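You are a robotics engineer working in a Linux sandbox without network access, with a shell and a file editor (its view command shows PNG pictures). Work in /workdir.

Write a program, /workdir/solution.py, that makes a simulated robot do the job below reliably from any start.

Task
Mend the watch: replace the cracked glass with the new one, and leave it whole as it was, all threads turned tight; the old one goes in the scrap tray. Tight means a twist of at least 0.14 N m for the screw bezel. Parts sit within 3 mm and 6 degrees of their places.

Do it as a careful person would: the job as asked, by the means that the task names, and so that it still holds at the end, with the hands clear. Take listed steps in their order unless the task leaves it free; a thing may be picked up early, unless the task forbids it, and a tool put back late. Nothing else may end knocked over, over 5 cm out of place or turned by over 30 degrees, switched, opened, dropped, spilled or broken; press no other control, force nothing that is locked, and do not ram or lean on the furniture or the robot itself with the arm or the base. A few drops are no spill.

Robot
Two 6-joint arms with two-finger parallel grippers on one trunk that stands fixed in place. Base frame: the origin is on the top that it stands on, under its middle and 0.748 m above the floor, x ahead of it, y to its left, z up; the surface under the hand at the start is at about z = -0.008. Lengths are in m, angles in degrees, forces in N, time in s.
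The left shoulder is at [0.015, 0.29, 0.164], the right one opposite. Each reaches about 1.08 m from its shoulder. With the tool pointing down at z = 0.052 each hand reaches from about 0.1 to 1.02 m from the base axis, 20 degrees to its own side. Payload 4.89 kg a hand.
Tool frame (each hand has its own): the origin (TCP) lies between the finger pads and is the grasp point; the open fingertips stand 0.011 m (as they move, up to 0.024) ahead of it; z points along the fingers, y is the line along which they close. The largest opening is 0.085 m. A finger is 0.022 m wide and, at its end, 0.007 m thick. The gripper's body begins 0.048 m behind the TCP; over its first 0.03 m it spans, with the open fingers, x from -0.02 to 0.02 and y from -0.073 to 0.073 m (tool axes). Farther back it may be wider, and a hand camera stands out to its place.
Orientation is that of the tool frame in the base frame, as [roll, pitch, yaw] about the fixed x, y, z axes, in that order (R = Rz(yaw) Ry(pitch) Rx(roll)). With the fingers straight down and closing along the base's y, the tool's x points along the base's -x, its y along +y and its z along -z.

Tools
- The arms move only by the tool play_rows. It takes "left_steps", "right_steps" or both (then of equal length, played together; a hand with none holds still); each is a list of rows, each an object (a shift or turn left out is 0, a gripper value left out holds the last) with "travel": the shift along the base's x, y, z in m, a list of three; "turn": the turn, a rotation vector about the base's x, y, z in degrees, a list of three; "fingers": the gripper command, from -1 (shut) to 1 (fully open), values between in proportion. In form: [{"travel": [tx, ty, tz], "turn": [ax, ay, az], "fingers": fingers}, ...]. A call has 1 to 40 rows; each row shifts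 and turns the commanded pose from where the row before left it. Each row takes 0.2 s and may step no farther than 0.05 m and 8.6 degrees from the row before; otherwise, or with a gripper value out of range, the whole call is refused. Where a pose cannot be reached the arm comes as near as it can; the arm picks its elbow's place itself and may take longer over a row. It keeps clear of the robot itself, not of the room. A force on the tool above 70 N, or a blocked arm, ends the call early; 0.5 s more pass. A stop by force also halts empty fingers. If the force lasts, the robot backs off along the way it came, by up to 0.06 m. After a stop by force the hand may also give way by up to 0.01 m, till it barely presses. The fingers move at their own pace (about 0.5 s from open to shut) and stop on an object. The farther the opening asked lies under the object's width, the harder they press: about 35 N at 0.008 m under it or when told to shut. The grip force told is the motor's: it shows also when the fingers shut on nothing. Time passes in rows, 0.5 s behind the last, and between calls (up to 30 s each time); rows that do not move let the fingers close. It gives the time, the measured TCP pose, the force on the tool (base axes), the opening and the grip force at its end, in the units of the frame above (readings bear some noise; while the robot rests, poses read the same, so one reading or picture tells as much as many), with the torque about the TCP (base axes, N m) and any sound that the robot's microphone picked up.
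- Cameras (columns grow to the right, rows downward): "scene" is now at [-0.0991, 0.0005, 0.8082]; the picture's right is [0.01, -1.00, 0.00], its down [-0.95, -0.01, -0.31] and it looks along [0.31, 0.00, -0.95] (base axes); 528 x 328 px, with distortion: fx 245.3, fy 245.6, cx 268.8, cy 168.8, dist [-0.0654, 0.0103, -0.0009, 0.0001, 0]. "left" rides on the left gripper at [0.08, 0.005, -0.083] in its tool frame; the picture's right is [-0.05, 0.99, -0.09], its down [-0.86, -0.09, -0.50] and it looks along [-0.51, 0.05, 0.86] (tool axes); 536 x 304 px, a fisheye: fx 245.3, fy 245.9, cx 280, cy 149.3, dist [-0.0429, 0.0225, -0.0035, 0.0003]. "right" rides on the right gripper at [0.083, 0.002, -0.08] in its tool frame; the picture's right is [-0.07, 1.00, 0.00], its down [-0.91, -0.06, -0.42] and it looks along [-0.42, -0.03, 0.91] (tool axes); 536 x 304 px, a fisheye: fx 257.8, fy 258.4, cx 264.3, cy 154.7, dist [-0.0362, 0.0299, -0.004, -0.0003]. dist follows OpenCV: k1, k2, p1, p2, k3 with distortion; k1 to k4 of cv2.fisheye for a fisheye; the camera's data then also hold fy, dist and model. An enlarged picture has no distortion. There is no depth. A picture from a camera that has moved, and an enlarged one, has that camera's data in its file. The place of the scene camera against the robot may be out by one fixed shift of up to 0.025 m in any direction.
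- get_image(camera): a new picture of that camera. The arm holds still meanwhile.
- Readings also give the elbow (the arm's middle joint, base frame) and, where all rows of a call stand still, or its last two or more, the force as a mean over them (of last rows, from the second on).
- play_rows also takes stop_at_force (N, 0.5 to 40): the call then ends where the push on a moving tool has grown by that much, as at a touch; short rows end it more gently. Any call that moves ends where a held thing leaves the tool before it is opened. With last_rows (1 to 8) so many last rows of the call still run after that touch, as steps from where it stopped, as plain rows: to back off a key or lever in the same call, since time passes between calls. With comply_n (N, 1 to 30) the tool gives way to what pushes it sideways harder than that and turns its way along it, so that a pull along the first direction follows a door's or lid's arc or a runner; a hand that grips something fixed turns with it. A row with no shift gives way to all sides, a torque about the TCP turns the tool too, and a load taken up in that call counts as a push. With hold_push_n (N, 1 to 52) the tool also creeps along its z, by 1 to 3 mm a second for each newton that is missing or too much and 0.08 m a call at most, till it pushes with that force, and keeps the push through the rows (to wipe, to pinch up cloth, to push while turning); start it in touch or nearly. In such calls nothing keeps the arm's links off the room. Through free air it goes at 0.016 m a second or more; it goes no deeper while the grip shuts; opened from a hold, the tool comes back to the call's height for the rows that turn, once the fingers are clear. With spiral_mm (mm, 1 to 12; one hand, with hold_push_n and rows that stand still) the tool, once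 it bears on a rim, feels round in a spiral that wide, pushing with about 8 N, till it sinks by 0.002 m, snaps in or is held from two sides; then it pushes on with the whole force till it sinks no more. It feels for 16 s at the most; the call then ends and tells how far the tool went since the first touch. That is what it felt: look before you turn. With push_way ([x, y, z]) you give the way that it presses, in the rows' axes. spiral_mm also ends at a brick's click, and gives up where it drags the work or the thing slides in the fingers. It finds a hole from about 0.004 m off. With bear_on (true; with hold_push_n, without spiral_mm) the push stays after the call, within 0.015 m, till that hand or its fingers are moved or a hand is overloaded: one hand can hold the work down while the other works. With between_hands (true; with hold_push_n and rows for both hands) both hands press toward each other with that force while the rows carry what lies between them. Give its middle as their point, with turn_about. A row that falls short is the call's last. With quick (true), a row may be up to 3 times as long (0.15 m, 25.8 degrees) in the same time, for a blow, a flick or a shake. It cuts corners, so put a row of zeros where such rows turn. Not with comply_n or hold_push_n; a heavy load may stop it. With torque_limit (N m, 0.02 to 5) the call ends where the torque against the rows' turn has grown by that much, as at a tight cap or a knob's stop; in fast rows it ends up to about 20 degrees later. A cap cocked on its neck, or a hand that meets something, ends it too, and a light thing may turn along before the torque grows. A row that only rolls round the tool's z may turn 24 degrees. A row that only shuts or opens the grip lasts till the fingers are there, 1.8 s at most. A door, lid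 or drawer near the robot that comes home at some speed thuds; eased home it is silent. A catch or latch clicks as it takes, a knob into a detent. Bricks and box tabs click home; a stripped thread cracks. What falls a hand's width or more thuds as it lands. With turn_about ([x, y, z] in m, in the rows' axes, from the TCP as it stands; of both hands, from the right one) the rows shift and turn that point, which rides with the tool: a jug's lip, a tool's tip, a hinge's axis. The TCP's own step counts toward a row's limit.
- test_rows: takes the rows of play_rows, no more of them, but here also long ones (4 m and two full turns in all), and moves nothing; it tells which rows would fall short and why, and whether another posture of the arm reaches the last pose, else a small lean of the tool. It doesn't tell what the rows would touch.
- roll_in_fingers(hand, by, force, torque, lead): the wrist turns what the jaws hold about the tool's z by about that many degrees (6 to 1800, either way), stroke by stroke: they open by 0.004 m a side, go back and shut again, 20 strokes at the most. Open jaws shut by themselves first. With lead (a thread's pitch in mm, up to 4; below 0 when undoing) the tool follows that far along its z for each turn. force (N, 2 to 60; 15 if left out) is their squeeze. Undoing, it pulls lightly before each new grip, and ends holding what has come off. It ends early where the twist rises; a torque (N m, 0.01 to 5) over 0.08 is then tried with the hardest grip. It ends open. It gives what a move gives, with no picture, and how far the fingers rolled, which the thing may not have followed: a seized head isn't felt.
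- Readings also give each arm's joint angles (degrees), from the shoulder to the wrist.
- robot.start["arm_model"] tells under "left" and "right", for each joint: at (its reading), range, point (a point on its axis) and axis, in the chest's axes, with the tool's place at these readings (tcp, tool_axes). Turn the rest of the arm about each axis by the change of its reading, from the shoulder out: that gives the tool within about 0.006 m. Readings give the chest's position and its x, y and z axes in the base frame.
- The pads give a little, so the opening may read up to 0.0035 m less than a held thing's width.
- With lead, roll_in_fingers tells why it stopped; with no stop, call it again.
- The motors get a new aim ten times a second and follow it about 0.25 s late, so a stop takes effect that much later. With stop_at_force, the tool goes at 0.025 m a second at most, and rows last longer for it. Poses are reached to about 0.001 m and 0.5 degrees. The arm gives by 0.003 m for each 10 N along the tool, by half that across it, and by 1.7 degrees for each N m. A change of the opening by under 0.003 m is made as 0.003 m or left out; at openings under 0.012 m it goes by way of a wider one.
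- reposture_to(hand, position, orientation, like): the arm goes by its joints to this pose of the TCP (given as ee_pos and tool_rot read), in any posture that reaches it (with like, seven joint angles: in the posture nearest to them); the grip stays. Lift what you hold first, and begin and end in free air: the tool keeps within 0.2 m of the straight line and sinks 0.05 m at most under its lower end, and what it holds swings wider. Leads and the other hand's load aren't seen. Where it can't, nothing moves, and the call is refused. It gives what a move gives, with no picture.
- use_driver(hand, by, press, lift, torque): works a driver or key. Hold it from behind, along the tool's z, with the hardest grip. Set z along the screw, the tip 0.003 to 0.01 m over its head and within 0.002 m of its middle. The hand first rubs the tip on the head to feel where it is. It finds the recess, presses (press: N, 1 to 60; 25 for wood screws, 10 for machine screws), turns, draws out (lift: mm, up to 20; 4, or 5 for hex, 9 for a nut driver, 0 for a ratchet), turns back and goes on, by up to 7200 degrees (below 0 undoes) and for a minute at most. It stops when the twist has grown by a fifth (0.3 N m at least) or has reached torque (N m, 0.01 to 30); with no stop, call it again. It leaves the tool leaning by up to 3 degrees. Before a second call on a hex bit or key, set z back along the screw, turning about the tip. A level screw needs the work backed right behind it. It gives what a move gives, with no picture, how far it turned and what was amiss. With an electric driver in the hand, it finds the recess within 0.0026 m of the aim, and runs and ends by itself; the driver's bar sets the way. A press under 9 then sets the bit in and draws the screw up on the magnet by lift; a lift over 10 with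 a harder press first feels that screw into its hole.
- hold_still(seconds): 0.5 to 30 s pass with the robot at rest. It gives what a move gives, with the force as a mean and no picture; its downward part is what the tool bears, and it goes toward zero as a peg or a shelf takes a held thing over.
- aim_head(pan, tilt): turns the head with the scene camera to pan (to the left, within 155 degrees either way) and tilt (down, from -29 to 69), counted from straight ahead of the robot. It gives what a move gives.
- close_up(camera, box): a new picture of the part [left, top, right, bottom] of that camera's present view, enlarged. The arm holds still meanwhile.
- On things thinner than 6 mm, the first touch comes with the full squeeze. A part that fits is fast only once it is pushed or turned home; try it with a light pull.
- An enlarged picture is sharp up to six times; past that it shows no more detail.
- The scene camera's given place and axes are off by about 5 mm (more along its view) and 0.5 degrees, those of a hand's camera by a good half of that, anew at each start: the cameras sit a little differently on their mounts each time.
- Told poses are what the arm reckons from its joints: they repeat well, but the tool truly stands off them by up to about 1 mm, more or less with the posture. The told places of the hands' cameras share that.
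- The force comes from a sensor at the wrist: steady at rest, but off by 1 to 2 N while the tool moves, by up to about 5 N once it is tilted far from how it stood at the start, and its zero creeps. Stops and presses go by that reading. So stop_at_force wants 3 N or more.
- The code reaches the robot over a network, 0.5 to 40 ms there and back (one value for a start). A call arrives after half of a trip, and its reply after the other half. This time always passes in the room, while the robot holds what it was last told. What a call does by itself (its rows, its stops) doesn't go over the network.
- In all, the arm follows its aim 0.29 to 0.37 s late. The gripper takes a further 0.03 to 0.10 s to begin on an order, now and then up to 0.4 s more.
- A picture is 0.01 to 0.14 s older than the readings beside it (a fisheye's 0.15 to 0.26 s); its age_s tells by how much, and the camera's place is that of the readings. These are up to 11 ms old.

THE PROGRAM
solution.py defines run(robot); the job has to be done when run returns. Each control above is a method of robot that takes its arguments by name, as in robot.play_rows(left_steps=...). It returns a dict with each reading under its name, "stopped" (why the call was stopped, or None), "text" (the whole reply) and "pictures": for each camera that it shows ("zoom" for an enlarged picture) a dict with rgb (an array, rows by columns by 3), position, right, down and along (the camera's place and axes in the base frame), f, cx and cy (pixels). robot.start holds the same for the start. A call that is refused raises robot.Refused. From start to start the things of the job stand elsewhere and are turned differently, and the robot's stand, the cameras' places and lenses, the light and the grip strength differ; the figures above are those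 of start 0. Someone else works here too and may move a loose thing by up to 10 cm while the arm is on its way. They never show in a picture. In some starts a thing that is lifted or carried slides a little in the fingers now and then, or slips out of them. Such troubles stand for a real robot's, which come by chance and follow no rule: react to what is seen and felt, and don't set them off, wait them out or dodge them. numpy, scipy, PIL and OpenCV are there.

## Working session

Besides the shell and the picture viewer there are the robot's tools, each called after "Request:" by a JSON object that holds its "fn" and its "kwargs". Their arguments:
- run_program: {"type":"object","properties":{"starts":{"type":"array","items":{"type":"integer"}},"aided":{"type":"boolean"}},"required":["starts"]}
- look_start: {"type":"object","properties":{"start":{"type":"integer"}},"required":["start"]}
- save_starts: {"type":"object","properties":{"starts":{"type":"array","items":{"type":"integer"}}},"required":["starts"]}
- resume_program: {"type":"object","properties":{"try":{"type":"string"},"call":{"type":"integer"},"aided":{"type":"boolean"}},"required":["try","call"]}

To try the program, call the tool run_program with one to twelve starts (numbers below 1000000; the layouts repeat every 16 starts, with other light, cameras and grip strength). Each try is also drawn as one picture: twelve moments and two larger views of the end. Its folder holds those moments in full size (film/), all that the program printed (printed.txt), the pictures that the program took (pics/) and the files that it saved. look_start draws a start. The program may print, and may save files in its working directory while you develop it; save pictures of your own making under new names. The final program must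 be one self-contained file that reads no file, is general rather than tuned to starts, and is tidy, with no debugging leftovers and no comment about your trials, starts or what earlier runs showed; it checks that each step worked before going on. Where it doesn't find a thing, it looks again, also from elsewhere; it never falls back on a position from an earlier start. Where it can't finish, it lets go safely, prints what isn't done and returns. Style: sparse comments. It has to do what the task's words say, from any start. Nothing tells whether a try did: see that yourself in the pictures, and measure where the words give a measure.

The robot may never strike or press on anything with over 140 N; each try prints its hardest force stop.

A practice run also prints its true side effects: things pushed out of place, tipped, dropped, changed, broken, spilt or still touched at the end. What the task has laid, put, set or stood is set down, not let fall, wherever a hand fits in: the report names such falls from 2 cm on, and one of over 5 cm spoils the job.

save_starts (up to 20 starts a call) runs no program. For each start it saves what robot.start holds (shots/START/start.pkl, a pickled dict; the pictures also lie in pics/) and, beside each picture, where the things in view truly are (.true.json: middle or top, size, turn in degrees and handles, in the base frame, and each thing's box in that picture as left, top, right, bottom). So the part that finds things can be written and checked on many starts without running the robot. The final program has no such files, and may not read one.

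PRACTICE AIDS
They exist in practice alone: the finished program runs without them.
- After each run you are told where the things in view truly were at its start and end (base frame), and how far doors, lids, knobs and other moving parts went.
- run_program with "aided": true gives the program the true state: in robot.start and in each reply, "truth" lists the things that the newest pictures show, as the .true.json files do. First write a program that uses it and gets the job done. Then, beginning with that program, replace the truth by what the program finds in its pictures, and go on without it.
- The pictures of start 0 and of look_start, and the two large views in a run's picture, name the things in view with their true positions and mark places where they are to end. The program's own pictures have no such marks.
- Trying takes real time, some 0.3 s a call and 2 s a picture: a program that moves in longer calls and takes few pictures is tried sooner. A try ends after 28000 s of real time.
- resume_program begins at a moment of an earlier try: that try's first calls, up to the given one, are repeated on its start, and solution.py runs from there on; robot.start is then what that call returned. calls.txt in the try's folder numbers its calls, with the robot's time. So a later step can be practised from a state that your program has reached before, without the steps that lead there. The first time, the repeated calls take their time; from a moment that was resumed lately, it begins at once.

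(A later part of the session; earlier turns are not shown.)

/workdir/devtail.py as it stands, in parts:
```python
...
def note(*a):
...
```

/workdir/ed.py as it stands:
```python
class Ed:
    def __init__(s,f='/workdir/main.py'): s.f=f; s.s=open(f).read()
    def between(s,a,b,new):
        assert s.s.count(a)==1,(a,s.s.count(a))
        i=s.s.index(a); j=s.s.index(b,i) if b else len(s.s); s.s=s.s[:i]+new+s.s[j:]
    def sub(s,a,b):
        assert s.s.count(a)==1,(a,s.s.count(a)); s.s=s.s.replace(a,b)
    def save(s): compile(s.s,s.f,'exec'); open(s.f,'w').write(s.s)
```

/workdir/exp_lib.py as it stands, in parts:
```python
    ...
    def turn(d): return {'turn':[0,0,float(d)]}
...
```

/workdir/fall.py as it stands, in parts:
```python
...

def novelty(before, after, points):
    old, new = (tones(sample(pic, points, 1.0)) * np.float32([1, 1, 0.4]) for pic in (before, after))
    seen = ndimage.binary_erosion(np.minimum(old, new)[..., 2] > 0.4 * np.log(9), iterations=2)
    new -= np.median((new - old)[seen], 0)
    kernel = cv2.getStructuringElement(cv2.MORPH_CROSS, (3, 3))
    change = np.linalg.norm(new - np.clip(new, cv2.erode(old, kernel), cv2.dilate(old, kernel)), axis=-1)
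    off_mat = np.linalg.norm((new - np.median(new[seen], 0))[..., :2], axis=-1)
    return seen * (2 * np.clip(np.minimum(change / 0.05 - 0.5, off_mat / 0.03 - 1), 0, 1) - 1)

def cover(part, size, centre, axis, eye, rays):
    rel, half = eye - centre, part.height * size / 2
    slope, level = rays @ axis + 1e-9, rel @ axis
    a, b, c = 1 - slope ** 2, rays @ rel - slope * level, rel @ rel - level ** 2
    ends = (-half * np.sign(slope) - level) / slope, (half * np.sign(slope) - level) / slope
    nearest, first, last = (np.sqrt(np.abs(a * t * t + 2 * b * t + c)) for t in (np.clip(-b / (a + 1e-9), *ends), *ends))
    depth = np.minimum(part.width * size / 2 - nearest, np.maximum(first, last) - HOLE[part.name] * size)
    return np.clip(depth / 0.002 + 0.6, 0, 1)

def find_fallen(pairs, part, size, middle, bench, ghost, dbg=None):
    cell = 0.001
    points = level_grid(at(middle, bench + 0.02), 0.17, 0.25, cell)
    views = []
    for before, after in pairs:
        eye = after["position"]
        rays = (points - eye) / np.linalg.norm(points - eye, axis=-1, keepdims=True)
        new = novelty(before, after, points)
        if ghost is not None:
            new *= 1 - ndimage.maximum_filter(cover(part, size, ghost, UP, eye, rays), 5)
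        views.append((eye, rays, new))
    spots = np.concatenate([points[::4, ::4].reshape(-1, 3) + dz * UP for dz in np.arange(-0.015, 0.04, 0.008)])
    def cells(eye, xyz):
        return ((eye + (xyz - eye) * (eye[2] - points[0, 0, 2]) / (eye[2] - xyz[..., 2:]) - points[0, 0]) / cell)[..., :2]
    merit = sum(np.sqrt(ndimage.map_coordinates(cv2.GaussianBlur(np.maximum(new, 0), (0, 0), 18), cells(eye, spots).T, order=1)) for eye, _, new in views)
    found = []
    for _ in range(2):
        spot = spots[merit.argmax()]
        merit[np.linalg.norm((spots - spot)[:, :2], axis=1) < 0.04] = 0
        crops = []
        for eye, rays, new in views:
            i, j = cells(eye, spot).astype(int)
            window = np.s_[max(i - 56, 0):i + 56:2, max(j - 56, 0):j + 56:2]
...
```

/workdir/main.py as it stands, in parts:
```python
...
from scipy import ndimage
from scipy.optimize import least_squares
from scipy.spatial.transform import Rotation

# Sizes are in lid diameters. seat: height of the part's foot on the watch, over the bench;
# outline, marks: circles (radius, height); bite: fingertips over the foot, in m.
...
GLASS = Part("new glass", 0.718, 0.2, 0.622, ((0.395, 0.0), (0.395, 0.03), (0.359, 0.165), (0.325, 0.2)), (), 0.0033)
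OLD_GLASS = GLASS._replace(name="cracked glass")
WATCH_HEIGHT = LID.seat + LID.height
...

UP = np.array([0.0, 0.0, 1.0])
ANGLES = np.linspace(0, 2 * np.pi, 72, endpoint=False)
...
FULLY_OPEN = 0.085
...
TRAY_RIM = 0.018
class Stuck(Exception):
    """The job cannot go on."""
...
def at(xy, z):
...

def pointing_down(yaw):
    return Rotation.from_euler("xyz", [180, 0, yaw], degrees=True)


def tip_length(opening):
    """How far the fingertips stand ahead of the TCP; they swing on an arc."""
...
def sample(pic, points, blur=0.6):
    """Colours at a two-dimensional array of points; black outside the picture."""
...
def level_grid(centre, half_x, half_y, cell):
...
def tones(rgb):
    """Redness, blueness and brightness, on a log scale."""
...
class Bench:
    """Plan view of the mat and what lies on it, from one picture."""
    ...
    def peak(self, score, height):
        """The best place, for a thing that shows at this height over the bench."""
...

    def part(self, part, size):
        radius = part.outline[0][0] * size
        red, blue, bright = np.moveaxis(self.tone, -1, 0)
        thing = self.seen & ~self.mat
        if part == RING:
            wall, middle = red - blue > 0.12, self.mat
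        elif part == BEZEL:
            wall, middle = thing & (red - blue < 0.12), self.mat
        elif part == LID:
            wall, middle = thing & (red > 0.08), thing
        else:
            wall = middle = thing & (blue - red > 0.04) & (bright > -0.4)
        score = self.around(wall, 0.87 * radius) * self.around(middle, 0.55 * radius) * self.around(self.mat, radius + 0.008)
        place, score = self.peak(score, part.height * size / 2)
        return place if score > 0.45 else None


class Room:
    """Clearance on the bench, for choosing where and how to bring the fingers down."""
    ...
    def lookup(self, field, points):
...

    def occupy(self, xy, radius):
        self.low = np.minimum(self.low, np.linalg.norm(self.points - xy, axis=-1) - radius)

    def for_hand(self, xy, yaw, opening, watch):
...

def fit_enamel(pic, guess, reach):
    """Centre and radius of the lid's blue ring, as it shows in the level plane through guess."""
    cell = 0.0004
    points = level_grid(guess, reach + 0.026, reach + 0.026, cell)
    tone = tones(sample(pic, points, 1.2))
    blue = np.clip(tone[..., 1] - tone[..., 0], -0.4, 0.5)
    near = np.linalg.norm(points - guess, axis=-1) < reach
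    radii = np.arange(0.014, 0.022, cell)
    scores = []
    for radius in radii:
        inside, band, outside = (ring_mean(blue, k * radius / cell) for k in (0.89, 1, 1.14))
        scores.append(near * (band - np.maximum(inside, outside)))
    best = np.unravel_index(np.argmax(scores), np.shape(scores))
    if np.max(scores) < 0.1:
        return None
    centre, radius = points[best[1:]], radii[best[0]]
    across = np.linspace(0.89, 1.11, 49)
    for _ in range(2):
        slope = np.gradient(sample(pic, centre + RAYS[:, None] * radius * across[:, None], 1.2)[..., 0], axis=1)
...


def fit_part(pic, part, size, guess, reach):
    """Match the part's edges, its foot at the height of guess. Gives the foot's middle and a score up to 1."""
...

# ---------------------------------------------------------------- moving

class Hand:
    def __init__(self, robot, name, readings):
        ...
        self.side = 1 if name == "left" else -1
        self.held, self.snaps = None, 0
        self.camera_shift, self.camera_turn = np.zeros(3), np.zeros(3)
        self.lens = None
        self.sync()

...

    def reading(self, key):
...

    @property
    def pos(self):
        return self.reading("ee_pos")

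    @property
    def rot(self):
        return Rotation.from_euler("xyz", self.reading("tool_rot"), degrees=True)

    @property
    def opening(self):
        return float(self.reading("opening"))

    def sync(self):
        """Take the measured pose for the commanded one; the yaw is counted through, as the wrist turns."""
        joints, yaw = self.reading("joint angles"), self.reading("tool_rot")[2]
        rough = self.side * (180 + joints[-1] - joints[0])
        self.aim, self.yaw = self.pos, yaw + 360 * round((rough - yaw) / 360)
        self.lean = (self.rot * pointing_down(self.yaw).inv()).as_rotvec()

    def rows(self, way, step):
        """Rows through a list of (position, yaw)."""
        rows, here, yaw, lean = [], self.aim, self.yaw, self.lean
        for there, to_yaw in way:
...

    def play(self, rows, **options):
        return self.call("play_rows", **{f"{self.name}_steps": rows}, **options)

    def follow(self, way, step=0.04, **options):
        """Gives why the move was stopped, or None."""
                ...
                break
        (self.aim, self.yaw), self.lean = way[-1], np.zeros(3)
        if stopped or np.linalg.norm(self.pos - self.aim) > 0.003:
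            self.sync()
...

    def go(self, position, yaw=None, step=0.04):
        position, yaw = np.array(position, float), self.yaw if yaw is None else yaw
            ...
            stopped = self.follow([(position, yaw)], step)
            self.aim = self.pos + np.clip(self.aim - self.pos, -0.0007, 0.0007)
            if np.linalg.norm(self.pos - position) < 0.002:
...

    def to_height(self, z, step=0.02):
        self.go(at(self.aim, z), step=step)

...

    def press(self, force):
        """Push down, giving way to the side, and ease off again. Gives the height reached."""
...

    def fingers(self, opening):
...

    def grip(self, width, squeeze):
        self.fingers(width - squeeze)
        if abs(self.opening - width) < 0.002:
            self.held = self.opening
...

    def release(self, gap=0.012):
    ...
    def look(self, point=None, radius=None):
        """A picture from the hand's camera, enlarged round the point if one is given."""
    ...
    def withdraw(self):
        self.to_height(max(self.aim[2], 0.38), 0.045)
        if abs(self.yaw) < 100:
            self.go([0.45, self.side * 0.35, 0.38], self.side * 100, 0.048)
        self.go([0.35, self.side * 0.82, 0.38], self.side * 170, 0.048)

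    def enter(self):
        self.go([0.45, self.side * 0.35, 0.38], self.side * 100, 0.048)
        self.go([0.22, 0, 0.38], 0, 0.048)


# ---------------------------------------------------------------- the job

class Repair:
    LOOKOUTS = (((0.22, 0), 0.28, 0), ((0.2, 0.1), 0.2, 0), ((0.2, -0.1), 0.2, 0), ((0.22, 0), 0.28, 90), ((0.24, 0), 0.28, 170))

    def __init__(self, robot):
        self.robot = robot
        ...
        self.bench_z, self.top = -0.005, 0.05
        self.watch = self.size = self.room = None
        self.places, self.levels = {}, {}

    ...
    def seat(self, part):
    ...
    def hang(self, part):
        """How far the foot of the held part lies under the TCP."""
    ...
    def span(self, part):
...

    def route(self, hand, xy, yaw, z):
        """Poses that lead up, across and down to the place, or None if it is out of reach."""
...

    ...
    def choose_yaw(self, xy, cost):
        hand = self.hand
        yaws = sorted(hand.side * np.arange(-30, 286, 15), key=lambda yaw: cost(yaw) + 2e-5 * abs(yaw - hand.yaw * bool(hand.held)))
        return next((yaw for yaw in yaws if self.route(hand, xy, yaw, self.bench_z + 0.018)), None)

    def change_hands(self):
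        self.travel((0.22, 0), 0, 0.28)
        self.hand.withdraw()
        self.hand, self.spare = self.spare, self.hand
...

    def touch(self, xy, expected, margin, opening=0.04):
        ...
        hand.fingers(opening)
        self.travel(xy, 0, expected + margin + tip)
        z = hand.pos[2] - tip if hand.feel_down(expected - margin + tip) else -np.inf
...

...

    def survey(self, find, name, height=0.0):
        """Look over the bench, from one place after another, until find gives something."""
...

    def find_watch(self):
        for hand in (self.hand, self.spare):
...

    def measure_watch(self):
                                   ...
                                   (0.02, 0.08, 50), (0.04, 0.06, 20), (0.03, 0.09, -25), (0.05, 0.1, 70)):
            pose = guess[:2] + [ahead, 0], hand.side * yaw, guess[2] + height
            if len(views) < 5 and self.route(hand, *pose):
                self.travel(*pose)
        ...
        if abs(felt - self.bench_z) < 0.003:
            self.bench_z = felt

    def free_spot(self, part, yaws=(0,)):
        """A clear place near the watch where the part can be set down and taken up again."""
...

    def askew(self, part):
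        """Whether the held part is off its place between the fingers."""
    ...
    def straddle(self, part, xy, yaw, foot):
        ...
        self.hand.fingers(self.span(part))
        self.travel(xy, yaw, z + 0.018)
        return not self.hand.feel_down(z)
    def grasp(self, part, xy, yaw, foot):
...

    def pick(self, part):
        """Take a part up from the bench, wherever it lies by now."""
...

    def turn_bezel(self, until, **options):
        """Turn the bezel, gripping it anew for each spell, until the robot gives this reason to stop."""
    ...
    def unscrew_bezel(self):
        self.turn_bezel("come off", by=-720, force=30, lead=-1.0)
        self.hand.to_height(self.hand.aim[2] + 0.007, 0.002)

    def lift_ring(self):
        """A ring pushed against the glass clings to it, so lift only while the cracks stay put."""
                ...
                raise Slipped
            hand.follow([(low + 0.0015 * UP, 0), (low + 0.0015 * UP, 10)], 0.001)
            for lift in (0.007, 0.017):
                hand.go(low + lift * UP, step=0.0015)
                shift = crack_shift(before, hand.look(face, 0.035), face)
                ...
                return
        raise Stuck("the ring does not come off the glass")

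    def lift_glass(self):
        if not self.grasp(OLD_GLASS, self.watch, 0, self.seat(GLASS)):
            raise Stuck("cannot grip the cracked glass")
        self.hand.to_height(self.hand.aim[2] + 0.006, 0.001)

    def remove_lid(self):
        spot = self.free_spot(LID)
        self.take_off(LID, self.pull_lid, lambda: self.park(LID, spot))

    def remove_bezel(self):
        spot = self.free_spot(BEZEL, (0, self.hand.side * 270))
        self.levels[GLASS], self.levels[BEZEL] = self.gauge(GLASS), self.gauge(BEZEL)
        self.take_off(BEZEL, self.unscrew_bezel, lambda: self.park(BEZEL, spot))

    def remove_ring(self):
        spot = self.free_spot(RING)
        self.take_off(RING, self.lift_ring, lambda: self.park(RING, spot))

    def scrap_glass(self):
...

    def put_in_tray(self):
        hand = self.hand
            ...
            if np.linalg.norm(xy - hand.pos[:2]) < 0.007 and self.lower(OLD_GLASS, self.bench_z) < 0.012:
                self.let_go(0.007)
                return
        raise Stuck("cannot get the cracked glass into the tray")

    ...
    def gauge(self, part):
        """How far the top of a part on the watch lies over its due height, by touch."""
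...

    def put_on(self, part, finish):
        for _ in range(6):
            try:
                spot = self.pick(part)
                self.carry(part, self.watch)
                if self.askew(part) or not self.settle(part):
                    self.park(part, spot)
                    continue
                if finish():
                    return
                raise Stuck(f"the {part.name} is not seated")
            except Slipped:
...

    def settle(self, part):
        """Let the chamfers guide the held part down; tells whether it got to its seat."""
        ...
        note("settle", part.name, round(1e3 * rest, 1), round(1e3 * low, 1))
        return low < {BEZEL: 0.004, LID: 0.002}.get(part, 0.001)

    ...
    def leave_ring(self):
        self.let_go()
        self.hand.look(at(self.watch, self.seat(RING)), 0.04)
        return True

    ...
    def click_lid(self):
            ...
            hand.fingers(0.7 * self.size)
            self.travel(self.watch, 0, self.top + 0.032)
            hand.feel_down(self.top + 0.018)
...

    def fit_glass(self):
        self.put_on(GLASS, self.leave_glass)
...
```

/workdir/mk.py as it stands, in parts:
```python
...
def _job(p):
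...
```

View /workdir/pics/a.png

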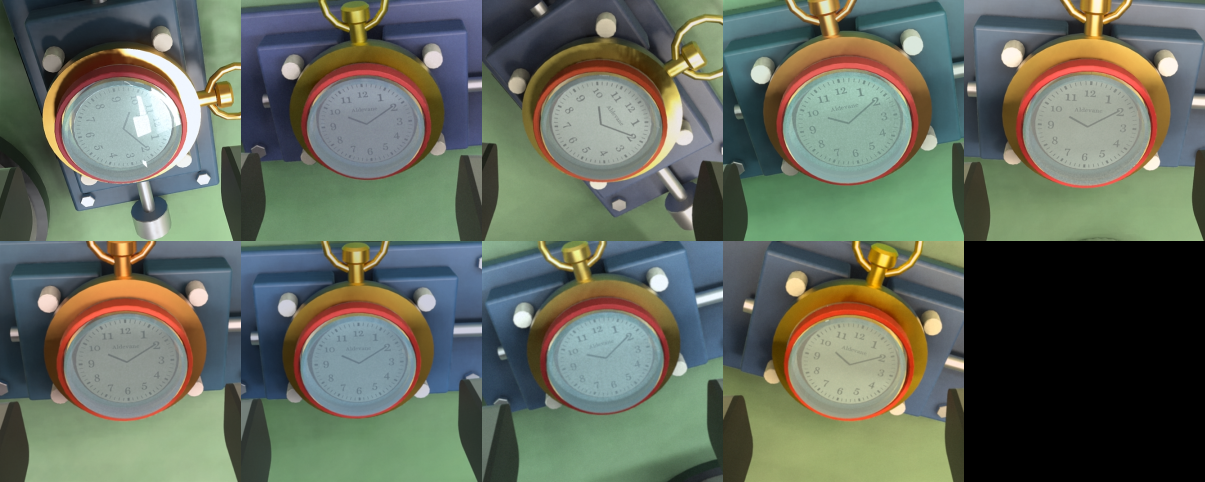

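```bash
cd /workdir && cp main.py main_v2.py && python - <<'E'
from ed import *
e=Ed()
e.sub("from scipy.optimize import least_squares","from scipy.optimize import differential_evolution, least_squares")
e.between("# Sizes are in lid diameters.","OLD_GLASS = ",'''# Sizes are in lid diameters. seat: height of the part's foot on the watch, over the bench; hole: its radius;
# outline, marks: circles (radius, height); bite: fingertips over the foot, in m.
Part = namedtuple("Part", "name width height seat hole outline marks bite")
LID = Part("lid", 1.0, 0.248, 0.625, 0.29, ((0.5, 0.0), (0.5, 0.245)), ((0.292, 0.248), (0.335, 0.248)), 0.003)
BEZEL = Part("bezel", 0.903, 0.17, 0.625, 0.375, ((0.452, 0.0), (0.452, 0.165)), ((0.37, 0.17),), 0.0025)
RING = Part("ring", 0.803, 0.104, 0.653, 0.365, ((0.402, 0.0), (0.402, 0.104)), ((0.373, 0.104),), 0.0006)
GLASS = Part("new glass", 0.718, 0.2, 0.622, -1, ((0.395, 0.0), (0.395, 0.03), (0.359, 0.165), (0.325, 0.2)), (), 0.0033)
''')
e.sub('''UP = np.array''','''Pose = namedtuple("Pose", "position yaw tilt", defaults=(0,))
UP = np.array''')
e.sub('''def pointing_down(yaw):
    return Rotation.from_euler("xyz", [180, 0, yaw], degrees=True)''','''def pointing_down(yaw, tilt=0):
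    """A positive tilt leans the hand toward its camera."""
    return Rotation.from_euler("xyz", [180, tilt, yaw], degrees=True)''')
e.sub('''    def part(self, part, size):
''','''    def part(self, part, size, taken):
''')
e.sub('''        place, score = self.peak(score, part.height * size / 2)''','''        for xy in taken:
            score[np.linalg.norm(self.points[..., :2] - xy, axis=-1) < 0.02] = 0
        place, score = self.peak(score, part.height * size / 2)''')
e.between("    def occupy(","def fit_enamel",'''    def for_hand(self, xy, yaw, opening, watch, tilt=0):
        def plan(points, tilt=0):
            return np.asarray(xy)[..., None, :2] + pointing_down(yaw, tilt).apply(points)[:, :2]

        def from_watch(points):
            return np.linalg.norm(points - watch, axis=-1).min(-1)

        pads = plan([(x, side * (opening / 2 + y), 0) for x in (-0.011, 0, 0.011) for y in (0.004, 0.013) for side in (-1, 1)])
        knuckles, camera = plan([(0, 0.06, -0.03), (0, -0.06, -0.03)], tilt), plan([(0.055, 0, -0.1)], tilt)
        gaps = [self.lookup(self.low, pads), self.lookup(self.tall, camera), self.lookup(self.tall, knuckles), from_watch(knuckles) - 0.03]
        if tilt:
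            gaps.append(from_watch(plan([(0, 0, -0.06), (0.09 * (tilt > 0), 0, -0.1)], tilt)) - 0.085)
        return np.minimum.reduce(gaps)


''')
e.sub('''# ---------------------------------------------------------------- moving
''','''def novelty(before, after, points):
    """From 1 where something new shows to -1 where nothing does."""
    old, new = (tones(sample(pic, points, 1.0)) * np.float32([1, 1, 0.4]) for pic in (before, after))
    seen = ndimage.binary_erosion(np.minimum(old, new)[..., 2] > 0.4 * np.log(9), iterations=2)
    new -= np.median((new - old)[seen], 0)
    kernel = cv2.getStructuringElement(cv2.MORPH_CROSS, (3, 3))
    change = np.linalg.norm(new - np.clip(new, cv2.erode(old, kernel), cv2.dilate(old, kernel)), axis=-1)
    off_mat = np.linalg.norm((new - np.median(new[seen], 0))[..., :2], axis=-1)
    return seen * (2 * np.clip(np.minimum(change / 0.05 - 0.5, off_mat / 0.03 - 1), 0, 1) - 1)


def silhouette(part, size, centre, axis, eye, rays):
    """How surely each ray meets the part, taken as a short tube."""
    rel, half = eye - centre, part.height * size / 2
    slope, level = rays @ axis + 1e-9, rel @ axis
    a, b, c = 1 - slope ** 2, rays @ rel - slope * level, rel @ rel - level ** 2
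    ends = (-half * np.sign(slope) - level) / slope, (half * np.sign(slope) - level) / slope
    nearest, first, last = (np.sqrt(np.abs(a * t * t + 2 * b * t + c)) for t in (np.clip(-b / (a + 1e-9), *ends), *ends))
    depth = np.minimum(part.width * size / 2 - nearest, np.maximum(first, last) - part.hole * size)
    return np.clip(depth / 0.002 + 0.6, 0, 1)


class Changes:
    """What has appeared on the bench between pairs of pictures, leaving out the place where the part was."""
    CELL = 0.001

    def __init__(self, pairs, part, size, bench_z, was):
        self.part, self.size, self.bench_z = part, size, bench_z
        self.points = level_grid([0.15, 0, bench_z + 0.02], 0.2, 0.32, self.CELL)
        self.views = []
        for before, after in pairs:
            eye = after["position"]
            rays = (self.points - eye) / np.linalg.norm(self.points - eye, axis=-1, keepdims=True)
            vacated = ndimage.maximum_filter(silhouette(part, size, was, UP, eye, rays), 5)
            self.views.append((eye, rays, novelty(before, after, self.points) * (1 - vacated)))

    def cells(self, eye, places):
        corner = self.points[0, 0]
        return ((eye + (places - eye) * (eye[2] - corner[2]) / (eye[2] - places[..., 2:]) - corner) / self.CELL)[..., :2]

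    def fit(self, spot, seed):
        part, size, crops = self.part, self.size, []
        for eye, rays, new in self.views:
            i, j = np.maximum(self.cells(eye, spot).astype(int) - 56, 0)
            window = np.s_[i:i + 112:2, j:j + 112:2]
            crops.append((eye, rays[window].reshape(-1, 3), new[window].ravel()))

        def pose(v):
            axis = Rotation.from_rotvec([*v[3:], 0]).apply(UP)
            rise = size / 2 * (part.width * np.hypot(*axis[:2]) + part.height * abs(axis[2]))
            return at(spot[:2] + v[:2], self.bench_z + max(v[2], 0) + rise), axis * np.sign(axis[2])

        def misfit(v):
            centre, axis = pose(v)
            return -sum(silhouette(part, size, centre, axis, eye, rays) @ new for eye, rays, new in crops)

        limits = [(-0.024, 0.024)] * 2 + [(-0.01, 0.055)] + [(-1.7, 1.7)] * 2
        best = differential_evolution(misfit, limits, popsize=14, maxiter=45, tol=0.005, seed=seed, polish=False)
        area = sum(silhouette(part, size, spot, UP, eye, rays).sum() for eye, rays, _ in crops)
        return -best.fun / max(area, 1), *pose(best.x)

    def find(self):
        """The part's centre and axis, or None."""
        spots = np.concatenate([self.points[::4, ::4].reshape(-1, 3) + dz * UP for dz in np.arange(-0.015, 0.04, 0.008)])
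        merit = sum(np.sqrt(ndimage.map_coordinates(cv2.GaussianBlur(np.maximum(new, 0), (0, 0), 20), self.cells(eye, spots).T, order=1))
                    for eye, _, new in self.views)
        fits = []
        for tries in (4, 2, 1):
            spot = spots[merit.argmax()]
            merit[np.linalg.norm((spots - spot)[:, :2], axis=1) < 0.04] = 0
            fits += [self.fit(spot, seed) for seed in range(tries)]
        score, centre, axis = max(fits, key=lambda fit: fit[0])
        note("fallen", self.part.name, [round(float(f[0]), 2) for f in fits], (1e3 * centre).round(), axis.round(2))
        return (centre, axis) if score > 0.15 else None


# ---------------------------------------------------------------- moving
''')
e.sub("self.held, self.snaps = None, 0","self.held, self.snaps, self.tilt = None, 0, 0")
e.between("    def sync(self):","    def play(self",'''    @property
    def yaw(self):
        return self.angles[2]

    def sync(self):
        """Take the measured pose for the commanded one; the yaw is counted through, as the wrist turns."""
        joints, (roll, pitch, yaw) = self.reading("joint angles"), self.reading("tool_rot")
        rough = self.side * (180 + joints[-1] - joints[0])
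        self.aim, self.angles = self.pos, np.array([roll % 360, pitch, yaw + 360 * round((rough - yaw) / 360)])

    def rows(self, way, step, swing=8):
        rows, here, angles = [], self.aim, self.angles
        for there, yaw, tilt in way:
            n = int(max(np.linalg.norm(there - here) / step, np.abs([180, tilt, yaw] - angles).sum() / swing)) + 1
            poses = Rotation.from_euler("xyz", np.linspace(angles, [180, tilt, yaw], n + 1), degrees=True)
            shifts = np.diff(np.linspace(here, there, n + 1).round(4), axis=0)
            turns = (poses[1:] * poses[:-1].inv()).as_rotvec(degrees=True)
            rows += [{"travel": shift.tolist(), "turn": turn.tolist()} for shift, turn in zip(shifts, turns)]
            here, angles = there, np.array([180, tilt, yaw])
        return rows

''')
e.sub("        (self.aim, self.yaw), self.lean = way[-1], np.zeros(3)\n","        self.aim, yaw, self.tilt = way[-1]\n        self.angles = np.array([180, self.tilt, yaw])\n")
e.between("    def go(self","            self.aim = self.pos + np.clip",'''    def go(self, position, yaw, tilt=0, step=0.048):
        position = np.array(position, float)
        for _ in range(3):
            stopped = self.follow([Pose(position, yaw, tilt)], step)
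''')
e.between("    def to_height(self","    def press(",'''    def at_height(self, z):
        return Pose(at(self.aim, z), self.yaw, self.tilt)

    def to_height(self, z, step=0.02):
        self.go(*self.at_height(z), step)

    def reaches(self, way):
        return "every row is in reach" in self.robot.test_rows(**{f"{self.name}_steps": self.rows(way, 1, 90)})["text"]

    def feel_down(self, lowest, force=4.0, step=0.001):
        """Sink until something is touched; tells whether it was."""
        return bool(self.follow([self.at_height(lowest)], step, stop_at_force=force))

''')
e.sub('''    def grip(self, width, squeeze):
        self.fingers(width - squeeze)
        if abs(self.opening - width) < 0.002:''','''    def grip(self, width, squeeze, leeway=0.002):
        self.fingers(width - squeeze)
        if abs(self.opening - width) < leeway:''')
e.between("        if abs(self.yaw) < 100:","# ---------------------------------------------------------------- the job",'''        if abs(self.yaw) < 100:
            self.go([0.45, self.side * 0.35, 0.38], self.side * 100)
        self.go([0.35, self.side * 0.82, 0.38], self.side * 170)

    def enter(self):
        self.go([0.45, self.side * 0.35, 0.38], self.side * 100)
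        self.go([0.22, 0, 0.38], 0)


''')
e.sub('''        self.watch = self.size = self.room = None
''','''        self.watch = self.size = self.room = self.tray = self.origin = self.before = None
''')
e.between("    def route(self","    def change_hands(",'''    def leaning(self, tilt):
        """Yaw and tilt at which the hand leans away from its shoulder, which keeps the wrist high."""
        return self.hand.side * (270 if tilt > 0 else 90), tilt

    def route(self, xy, z, yaw, tilt=0):
        """Poses that lead up, across and down to the place, or None if it is out of reach."""
        hand = self.hand
        start, end = max(hand.aim[2], min(z, self.hover)), max(z, min(hand.aim[2], self.hover + 0.02 * bool(hand.held)))
        rise = [hand.at_height(start)] * int(start > hand.aim[2] + 0.001)
        rise += [Pose(at(hand.aim, start), hand.yaw)] * int(abs(hand.tilt) > 20)
        arrive = [Pose(at(xy, end), yaw)] * int(abs(tilt) > 20) + [Pose(at(xy, end), yaw, tilt)]
        arrive += [Pose(at(xy, z), yaw, tilt)] * int(z < end - 0.001)
        for detour in ([], [Pose(at((0.2, (hand.aim[1] + xy[1]) / 4), min(start, end)), yaw)]):
            if hand.reaches(rise + detour + arrive):
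                return rise + detour + arrive
        return None

    def travel(self, xy, z, yaw, tilt=0):
        way = self.route(xy, z, yaw, tilt)
        if way is None:
            raise Stuck(f"{at(xy, z).round(3)} is out of reach")
        for pose in way:
            self.hand.go(*pose, 0.025 if self.hand.held else 0.035)

    def choose_yaw(self, xy, cost, tilt=0):
        hand = self.hand
        yaws = sorted(hand.side * np.arange(-30, 286, 15), key=lambda yaw: cost(yaw) + 2e-5 * abs(yaw - hand.yaw * bool(hand.held)))
        return next((yaw for yaw in yaws if self.route(xy, self.bench_z + 0.018, yaw, tilt)), None)

    def roomy_yaw(self, part, xy, tilt=0):
        return self.choose_yaw(xy, lambda yaw: -min(self.room.for_hand(xy, yaw, self.span(part), self.watch), 0.007), tilt)

''')
e.sub("        self.travel((0.22, 0), 0, 0.28)\n        self.hand.withdraw()","        self.travel(*self.LOOKOUTS[0])\n        self.hand.withdraw()")
e.sub("self.travel(xy, 0, expected + margin + tip)","self.travel(xy, expected + margin + tip, 0)")
e.between("    def survey(self","    def find_watch(",'''    def search(self, find, height=0.0):
        """Look over the bench, from one place after another, until find gives something."""
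        hand, views = self.hand, []
        for xy, z, yaw in self.LOOKOUTS:
            pose = xy, self.hover if hand.held else z, hand.side * yaw
            if not self.route(*pose):
                continue
            self.travel(*pose)
            if not hand.held:
                hand.fingers(0.02)
            pic = hand.look()
            views.append(Bench(pic, self.bench_z))
            self.room = Room(views)
            found = find(Bench(pic, self.bench_z + height) if height else views[-1])
            if found is not None:
                return found
        return None

    def survey(self, find, name, height=0.0):
        found = self.search(find, height)
        if found is None:
            raise Stuck(f"cannot find {name}")
        return found

''')
e.sub('''            pose = guess[:2] + [ahead, 0], hand.side * yaw, guess[2] + height
            if len(views) < 5 and self.route(hand, *pose):''','''            pose = guess[:2] + [ahead, 0], guess[2] + height, hand.side * yaw
            if len(views) < 5 and self.route(*pose):''')
e.sub('''            self.bench_z = felt
''','''            self.bench_z = felt
        self.places = dict.fromkeys((LID, BEZEL, RING, OLD_GLASS), self.watch)
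''')
e.between("    def free_spot(self","    def askew(",'''    def free_spot(self, part, grips=((0, 0),)):
        """A clear place near the watch where the part can be handled at each (yaw, tilt)."""
        def find(_):
            room = self.room
            spots = room.points[::4, ::4].reshape(-1, 2)
            clear = np.min([room.lookup(room.low, spots[:, None]) - self.span(part) / 2]
                           + [room.for_hand(spots, yaw, self.span(part) + 0.004, self.watch, tilt) for yaw, tilt in grips], 0)
            merit = np.minimum(clear, 0.022) - 0.06 * np.linalg.norm(spots - self.watch, axis=1) - 0.04 * np.linalg.norm(spots - [0.22, 0], axis=1)
            merit[clear < 0.004] = -np.inf
            for _ in range(25):
                spot = spots[merit.argmax()]
                if np.isfinite(merit.max()) and all(self.route(spot, self.bench_z + 0.018, *grip) for grip in grips):
                    return spot
                merit[np.linalg.norm(spots - spot, axis=1) < 0.03] = -np.inf
            return None

        return self.survey(find, f"a free place for the {part.name}")

    def snapshots(self):
        """Pictures of the watch's surroundings from fixed places."""
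        hand, pics = self.hand, []
        for (x, y), yaw in self.VANTAGES:
            self.travel((x, hand.side * y), 0.26, hand.side * yaw)
            hand.fingers(0.02)
            pics.append(hand.look(at(self.watch - [0, hand.side * 0.05], self.bench_z), 0.2))
        return pics

    def find_on_mat(self, part, _):
        return self.search(lambda view: view.part(part, self.size, self.places.values()))

    def find_fallen(self, part, attempt):
        """Find the part by what has changed, and move it to the open mat if it leans on something."""
        floor = self.seat(part) if self.origin is self.watch else self.bench_z
        was = at(self.origin, floor + part.height * self.size / 2)
        found = Changes(zip(self.before, self.snapshots()), part, self.size, self.bench_z, was).find()
        if found is None:
            return None
        centre, axis = found
        if np.linalg.norm(centre[:2] - self.watch) < 0.005:
            return self.watch
        return self.rescue(part, centre, axis, (0, 0, 0, 25, 25, -25, -25)[attempt % 7])

    def locate(self, part, attempt):
        finders = [self.find_on_mat, self.find_fallen]
        for find in finders[::-1] if attempt % 2 else finders:
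            place = find(part, attempt)
            if place is not None:
                return place
        return self.watch

''')
e.sub("self.travel(xy, yaw, z + 0.018)","self.travel(xy, z + 0.018, yaw)")
e.between("    def pick(self","    def turn_bezel(",'''    def pick(self, part, xy):
        """Take a part up from the bench; tells whether it is held."""
        hand, guess = self.hand, at(xy, self.bench_z)
        yaw = self.roomy_yaw(part, xy)
        if yaw is None:
            self.places[part] = self.rescue(part, guess + part.height * self.size / 2 * UP, UP)
            return False
        hand.fingers(FULLY_OPEN)
        self.travel(xy, self.hover, yaw)
        pic = hand.look(guess, 0.05)
        foot, score = fit_part(pic, part, self.size, guess, 0.012)
        note("on bench", part.name, foot.round(4), round(float(score), 2))
        return score > 0.35 and self.grasp(part, foot, yaw, self.bench_z)

    def carry(self, part, xy, yaw=None):
        hand = self.hand
        hurdle = self.seat(GLASS) + (0.06 if part in (GLASS, OLD_GLASS) else GLASS.height) * self.size
        z = hurdle + 0.007 + self.hang(part)
        hand.to_height(z, 0.008)
        yaw = self.choose_yaw(xy, lambda yaw: 0) if yaw is None else yaw
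        self.travel(xy, z, hand.yaw if yaw is None else yaw)

    def lower(self, part, floor):
        """Sink until the held part bears. Gives how far over the floor its foot is then."""
        hand, z = self.hand, floor + self.hang(part)
        if hand.aim[2] < z + 0.022 or not hand.feel_down(z + 0.02, step=0.003):
            hand.feel_down(z - 0.008, 3.5)
        return hand.pos[2] - z

    def let_go(self, gap=0.012):
        self.hand.release(gap)
        self.hand.to_height(self.hover)

    def park(self, part, spot=None):
        for last in (False, True):
            spot = self.free_spot(part) if spot is None or last else spot
            self.carry(part, spot, self.roomy_yaw(part, spot))
            if self.lower(part, self.bench_z) < 0.005:
                break
        self.let_go()
        self.places[part] = spot
        return True

    def move(self, part, deliver):
        """Take the part from wherever it is and deliver it, starting over after a slip or a miss."""
        loosen = {LID: self.pull_lid, BEZEL: self.unscrew_bezel, RING: self.lift_ring}.get(part, self.lift_glass)
        self.origin, self.before = self.places[part], self.snapshots()
        searches = 0
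        for _ in range(14):
            try:
                if part not in self.places:
                    searches += 1
                    self.places[part] = self.locate(part, searches - 1)
                place = self.places.pop(part)
                if (loosen() if place is self.watch else self.pick(part, place)) and deliver():
                    return
            except Slipped:
                note("SLIPPED", part.name)
                self.let_go(0.02)
        raise Stuck(f"cannot get the {part.name} to its place")

    # parts that lie awkwardly

    def seize(self, part, tips, yaw, tilt):
        """Grip the part with the fingertips at this point, or as low as they get."""
        hand, width = self.hand, part.width * self.size
        tips = at(tips, max(tips[2], self.bench_z + 0.001 + 0.011 * np.sin(np.radians(abs(tilt)))))
        tcp = tips - pointing_down(yaw, tilt).apply(tip_length(width) * UP)
        hand.fingers(self.span(part) + 0.004)
        self.travel(tcp, tcp[2] + 0.035, yaw, tilt)
        if hand.feel_down(tcp[2] - 0.004):
            note("seize stopped", round(1e3 * (hand.pos[2] - tcp[2]), 1))
        hand.to_height(hand.aim[2] + 0.004)
        if not hand.grip(width, 0.011, 0.008):
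            raise Slipped
        hand.to_height(self.hover + 0.02, 0.004)

    def touch_down(self, spot, yaw, tilt):
        self.travel(spot, self.bench_z + 0.065, yaw, tilt)
        self.hand.feel_down(self.bench_z + 0.01, 3.5)

    def rescue(self, part, centre, axis, twist=0):
        """Grip the part across its level diameter and lay it flat on a free place, which is returned."""
        spot = self.free_spot(part, [self.leaning(-30), self.leaning(30)] if axis[2] < 0.95 else [(0, 0)])

        def cost(yaw):
            slope = abs(pointing_down(yaw + twist).apply([0, 1, 0]) @ axis)
            return 0.04 * slope ** 1.5 - 0.3 * min(self.room.for_hand(centre, yaw + twist, self.span(part), self.watch), 0.007)

        for tilt in (0, -12, 12, -20, 20):
            yaw = self.choose_yaw(centre, cost, tilt)
            if yaw is not None:
                break
        else:
            raise Stuck(f"the {part.name} is out of reach")
        self.seize(part, centre - 0.005 * UP, yaw, tilt)
        ahead, _, down = pointing_down(yaw).inv().apply(axis)
        tilt = np.clip(tilt - np.degrees(np.arctan2(ahead, -down)), -30, 30)
        self.touch_down(spot, *self.leaning(tilt) if abs(tilt) > 20 else (self.roomy_yaw(part, spot, tilt), tilt))
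        self.let_go()
        return spot

    def turn_over(self, part, spot, first=35, second=-45, force=15):
        """Stand the part on its edge and roll it on, turning between the pads."""
        hand = self.hand
        self.seize(part, at(spot, self.bench_z), *self.leaning(first))
        self.touch_down(spot, *self.leaning(second))
        angles = np.radians(np.linspace(first - second, 145, 31))
        arc = part.width * self.size / 2 * np.stack([0 * angles, hand.side * np.cos(angles), np.sin(angles)], -1)
        hand.play([{"travel": step.tolist()} for step in np.diff(arc, axis=0)], hold_push_n=force, push_way=[0, 0, -1])
        hand.sync()
        self.let_go(0.02)

    # taking apart

    def pull_lid(self):
        hand = self.hand
        if self.grasp(LID, self.watch, 0, self.seat(LID)):
            hand.follow([hand.at_height(hand.aim[2] + 0.016)], 0.001)
        return hand.held

''')
e.sub('''        self.hand.to_height(self.hand.aim[2] + 0.007, 0.002)
''','''        self.hand.to_height(self.hand.aim[2] + 0.007, 0.002)
        return self.hand.held
''')
e.sub("hand.follow([(low + 0.0015 * UP, 0), (low + 0.0015 * UP, 10)], 0.001)","hand.follow([Pose(low + 0.0015 * UP, 0), Pose(low + 0.0015 * UP, 10)], 0.001)")
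e.sub("hand.go(low + lift * UP, step=0.0015)","hand.go(low + lift * UP, 10, step=0.0015)")
e.sub('''            else:
                return
        raise Stuck("the ring''','''            else:
                return hand.held
        raise Stuck("the ring''')
e.between("    def lift_glass(","    def put_in_tray(",'''    def lift_glass(self):
        if self.grasp(GLASS, self.watch, 0, self.seat(GLASS)):
            self.hand.to_height(self.hand.aim[2] + 0.006, 0.001)
        return self.hand.held

    def set_aside(self, part, grips=((0, 0),)):
        spot = self.free_spot(part, grips)
        self.move(part, lambda: self.park(part, spot))

    def remove_bezel(self):
        self.levels[GLASS], self.levels[BEZEL] = self.gauge(GLASS), self.gauge(BEZEL)
        self.set_aside(BEZEL, [(0, 0), (self.hand.side * 270, 0)])

    def scrap_glass(self):
        self.tray = self.survey(Bench.tray, "the tray", TRAY_RIM)
        self.move(OLD_GLASS, self.put_in_tray)

''')
e.sub('''                self.let_go(0.007)
                return
''','''                self.let_go(0.007)
                return True
''')
e.between("    def put_on(self","    def settle(",'''    def put_on(self, part, finish):
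        def deliver():
            self.carry(part, self.watch)
            if not self.askew(part) and self.settle(part):
                return finish()
            self.park(part)
            return False

        self.move(part, deliver)

''')
e.sub("{BEZEL: 0.004, LID: 0.002}","{BEZEL: 0.005, LID: 0.0025}")
e.sub('''        self.hand.look(at(self.watch, self.seat(RING)), 0.04)
        return True''','''        foot = at(self.watch, self.seat(RING))
        seen, score = fit_part(self.hand.look(foot, 0.04), RING, self.size, foot, 0.008)
        note("ring", (1e3 * (seen - foot)).round(1), round(float(score), 2))
        return score > 0.5 and np.linalg.norm(seen - foot) < 0.0018''')
e.sub('''        hand = self.hand
        self.let_go()
        for force in''','''        hand = self.hand
        self.let_go()
        for force in''')
e.sub("self.travel(self.watch, 0, self.top + 0.032)","self.travel(self.watch, self.top + 0.032, 0)")
e.between("    def fit_glass(",None,'''    def find_glass(self):
        self.places[GLASS] = self.survey(lambda view: view.part(GLASS, self.size, [self.watch]), "the new glass")

    def fit_glass(self):
        self.find_glass()
        self.put_on(GLASS, self.leave_glass)

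    def fit_lid(self):
        self.hand.snaps = 0
        self.put_on(LID, self.click_lid)

    def retire(self):
        """Set down what is still held and lift the hand clear."""
        hand = self.hand
        hand.sync()
        if hand.held:
            hand.held = None
            hand.feel_down(self.bench_z + 0.015, step=0.002)
        hand.release()
        hand.follow([hand.at_height(max(hand.aim[2], self.hover + 0.12))], 0.02)


def run(robot):
    job = Repair(robot)
    steps = {
        "find the watch": job.find_watch,
        "measure it": job.measure_watch,
        "find the new glass": job.find_glass,
        "take off the lid": lambda: job.set_aside(LID),
        "unscrew the bezel": job.remove_bezel,
        "take off the ring": lambda: job.set_aside(RING),
        "scrap the cracked glass": job.scrap_glass,
        "fit the new glass": job.fit_glass,
        "fit the ring": lambda: job.put_on(RING, job.leave_ring),
        "screw the bezel tight": lambda: job.put_on(BEZEL, job.tighten_bezel),
        "click the lid on": job.fit_lid,
    }
    try:
        for name in list(steps):
            steps[name]()
            del steps[name]
        print("The watch is mended.")
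    except (Stuck, robot.Refused) as trouble:
        print(f"Stopped: {trouble}. Not done: {', '.join(steps)}.")
    finally:
        job.retire()
''')
e.save()
E
grep -n "travel(\|route(" main.py | grep -v "def " | cut -c1-130 | head -40; grep -n "park\b" runs/035_start5/trace.txt | head -3; grep -n "scrap_glass/take_off/put_in_tray/let_go" runs/035_start5/trace.txt | cut -c1-150; tail -3 runs/035_start5/calls.txt | cut -c1-200; grep -c . runs/035_start5/calls.txt; tail -4 runs/035_start5/trace.txt | cut -c1-120
```

```text
532:        way = self.route(xy, z, yaw, tilt)
541:        return next((yaw for yaw in yaws if self.route(xy, self.bench_z + 0.018, yaw, tilt)), None)
547:        self.travel(*self.LOOKOUTS[0])
556:        self.travel(xy, expected + margin + tip, 0)
568:            if not self.route(*pose):
570:            self.travel(*pose)
604:            if len(views) < 5 and self.route(*pose):
605:                self.travel(*pose)
648:                if np.isfinite(merit.max()) and all(self.route(spot, self.bench_z + 0.018, *grip) for grip in grips):
659:            self.travel((x, hand.side * y), 0.26, hand.side * yaw)
700:        self.travel(xy, z + 0.018, yaw)
719:        self.travel(xy, self.hover, yaw)
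731:        self.travel(xy, z, hand.yaw if yaw is None else yaw)
780:        self.travel(tcp, tcp[2] + 0.035, yaw, tilt)
789:        self.travel(spot, self.bench_z + 0.065, yaw, tilt)
953:            self.travel(self.watch, self.top + 0.032, 0)
52:74 remove_lid/take_off/<lambda>/park/carry play  t83 l [162.9, 142.5, 68.0] [179.9, 0.0, -0.2] F [0.1, -0.5, -0.7] Tz -0.01 op 53.6 27.1  
54:76 remove_lid/take_off/<lambda>/park/carry/travel play  t85 l [197.4, 8.1, 67.9] [179.9, 0.0, -0.2] F [0.1, -0.9, -0.9] Tz 0.0 op 53.6 27.9  
56:77 remove_lid/take_off/<lambda>/park/lower play {'stop_at_force': 4} t88 l [197.7, 7.9, 36.4] [179.9, 0.0, -0.2] F [-0.2, -0.5, -0.2] Tz 0.01 op 53.6 28.1  
220:218 scrap_glass/take_off/put_in_tray/let_go play  t378 l [217.3, -124.4, 23.4] [180.0, 0.3, 0.0] F [-0.1, -0.7, 0.7] Tz 0.01 op 45.9 0.1  
221:219 scrap_glass/take_off/put_in_tray/let_go play  t379 l [217.1, -124.4, 80.4] [180.0, 0.2, 0.0] F [-0.1, -0.2, -0.3] Tz 0.0 op 45.9 0.1  
347 641.3 s play_rows
348 641.3 s test_rows
349 643.6 s play_rows
349
    ## gauge lid 0.1
    ## snaps 20 1
349 travel play  t644 l [220.1, -0.0, 280.2] [180.0, 0.0, 0.1] F [-0.4, 0.1, -0.6] Tz 0.0 op 38.4 0.0  
watch [0.1630242  0.14214659] top 0.040385403403837776 bench -0.006614596596162231 size 0.054356938170241356
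```

```bash
cd /workdir && python - <<'E'
from ed import *
e=Ed()
e.sub('''((0.24, 0), 0.28, 170))
''','''((0.24, 0), 0.28, 170))
    VANTAGES = (((0.16, 0.02), 150), ((0.23, -0.1), 0), ((0.23, 0.16), 0))
''')
e.save()
E
cat > exp.py <<'E'
def _experiment(p):
    j = _job(p); h = j.hand
    TN = {'lid':'watch lid','bezel':'screw bezel','ring':'sealing ring'}
    for part in (GLASS, BEZEL, LID):
        for k in range(2):
            xy = j.find_on_mat(part, 0)
            spot = j.free_spot(part, [j.leaning(35), j.leaning(-45)])
            yaw = j.roomy_yaw(part, xy)
            j.seize(part, at(xy, j.bench_z + 0.002), yaw, 0); j.touch_down(spot, j.roomy_yaw(part, spot), 0); j.let_go()
            try:
                j.turn_over(part, spot)
            except Slipped:
                print('slipped'); j.let_go(0.02)
            xy = j.find_on_mat(part, 0)
            t = p.truth[TN.get(part.name, part.name)]
            print(part.name, spot.round(3), xy, t['centre'], t['tilt'])
            if xy is None: break
            h.fingers(FULLY_OPEN); j.travel(xy, j.hover, j.roomy_yaw(part, xy)); h.look(at(xy, j.bench_z), 0.05); p.log[-1].update(tag='cls', part=part.name)
E
python mk.py 035_start5
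```

```text
(no output)
```

Request:
{"fn": "resume_program", "kwargs": {"try": "035_start5", "call": 219, "aided": true}}

```text
start 5: the program ran to its end; ended at 407 s after 67 calls; force stops 0; side effects: hunter glass is still touched; picture: runs/042_start5/film.png
truly, at the start (base frame, m): new glass middle [0.267, 0.049, -0.001], turned 111.0 degrees; watch lid middle [0.163, 0.142, 0.034], turned -84.0 degrees; cracked glass middle [0.163, 0.142, 0.033], turned -84.0 degrees; scrap tray top [0.216, -0.125, -0.002], turned -84.0 degrees; leaflet middle [0.437, 0.209, 0.135], turned -80.0 degrees
truly, at the end (base frame, m): new glass middle [0.267, 0.049, 0.082], turned 110.0 degrees; sealing ring middle [0.11, 0.016, -0.003], turned -56.0 degrees; screw bezel middle [0.271, 0.136, -0.002], turned -154.0 degrees; watch lid middle [0.198, 0.008, 0.001], turned -83.0 degrees; cracked glass middle [0.217, -0.125, 0.003], turned -50.0 degrees; scrap tray top [0.216, -0.125, -0.002], turned -84.0 degrees; scrap tray middle [0.216, -0.125, 0.002], turned -84.0 degrees; leaflet middle [0.437, 0.209, 0.135], turned -80.0 degrees; white frame middle [0.363, -0.887, 0.015], turned -84.0 degrees; frame rest middle [0.361, -0.887, 0.002], turned -84.0 degrees; lens rest middle [0.471, -0.877, 0.004], turned -84.0 degrees
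ere) / step, np.abs([180, tilt, yaw] - angles).sum() / swing)) + 1
                                                            ~~~~~~~~~~~~~~~~~^~~~~~~~
TypeError: unsupported operand type(s) for -: 'NoneType' and 'int'
```

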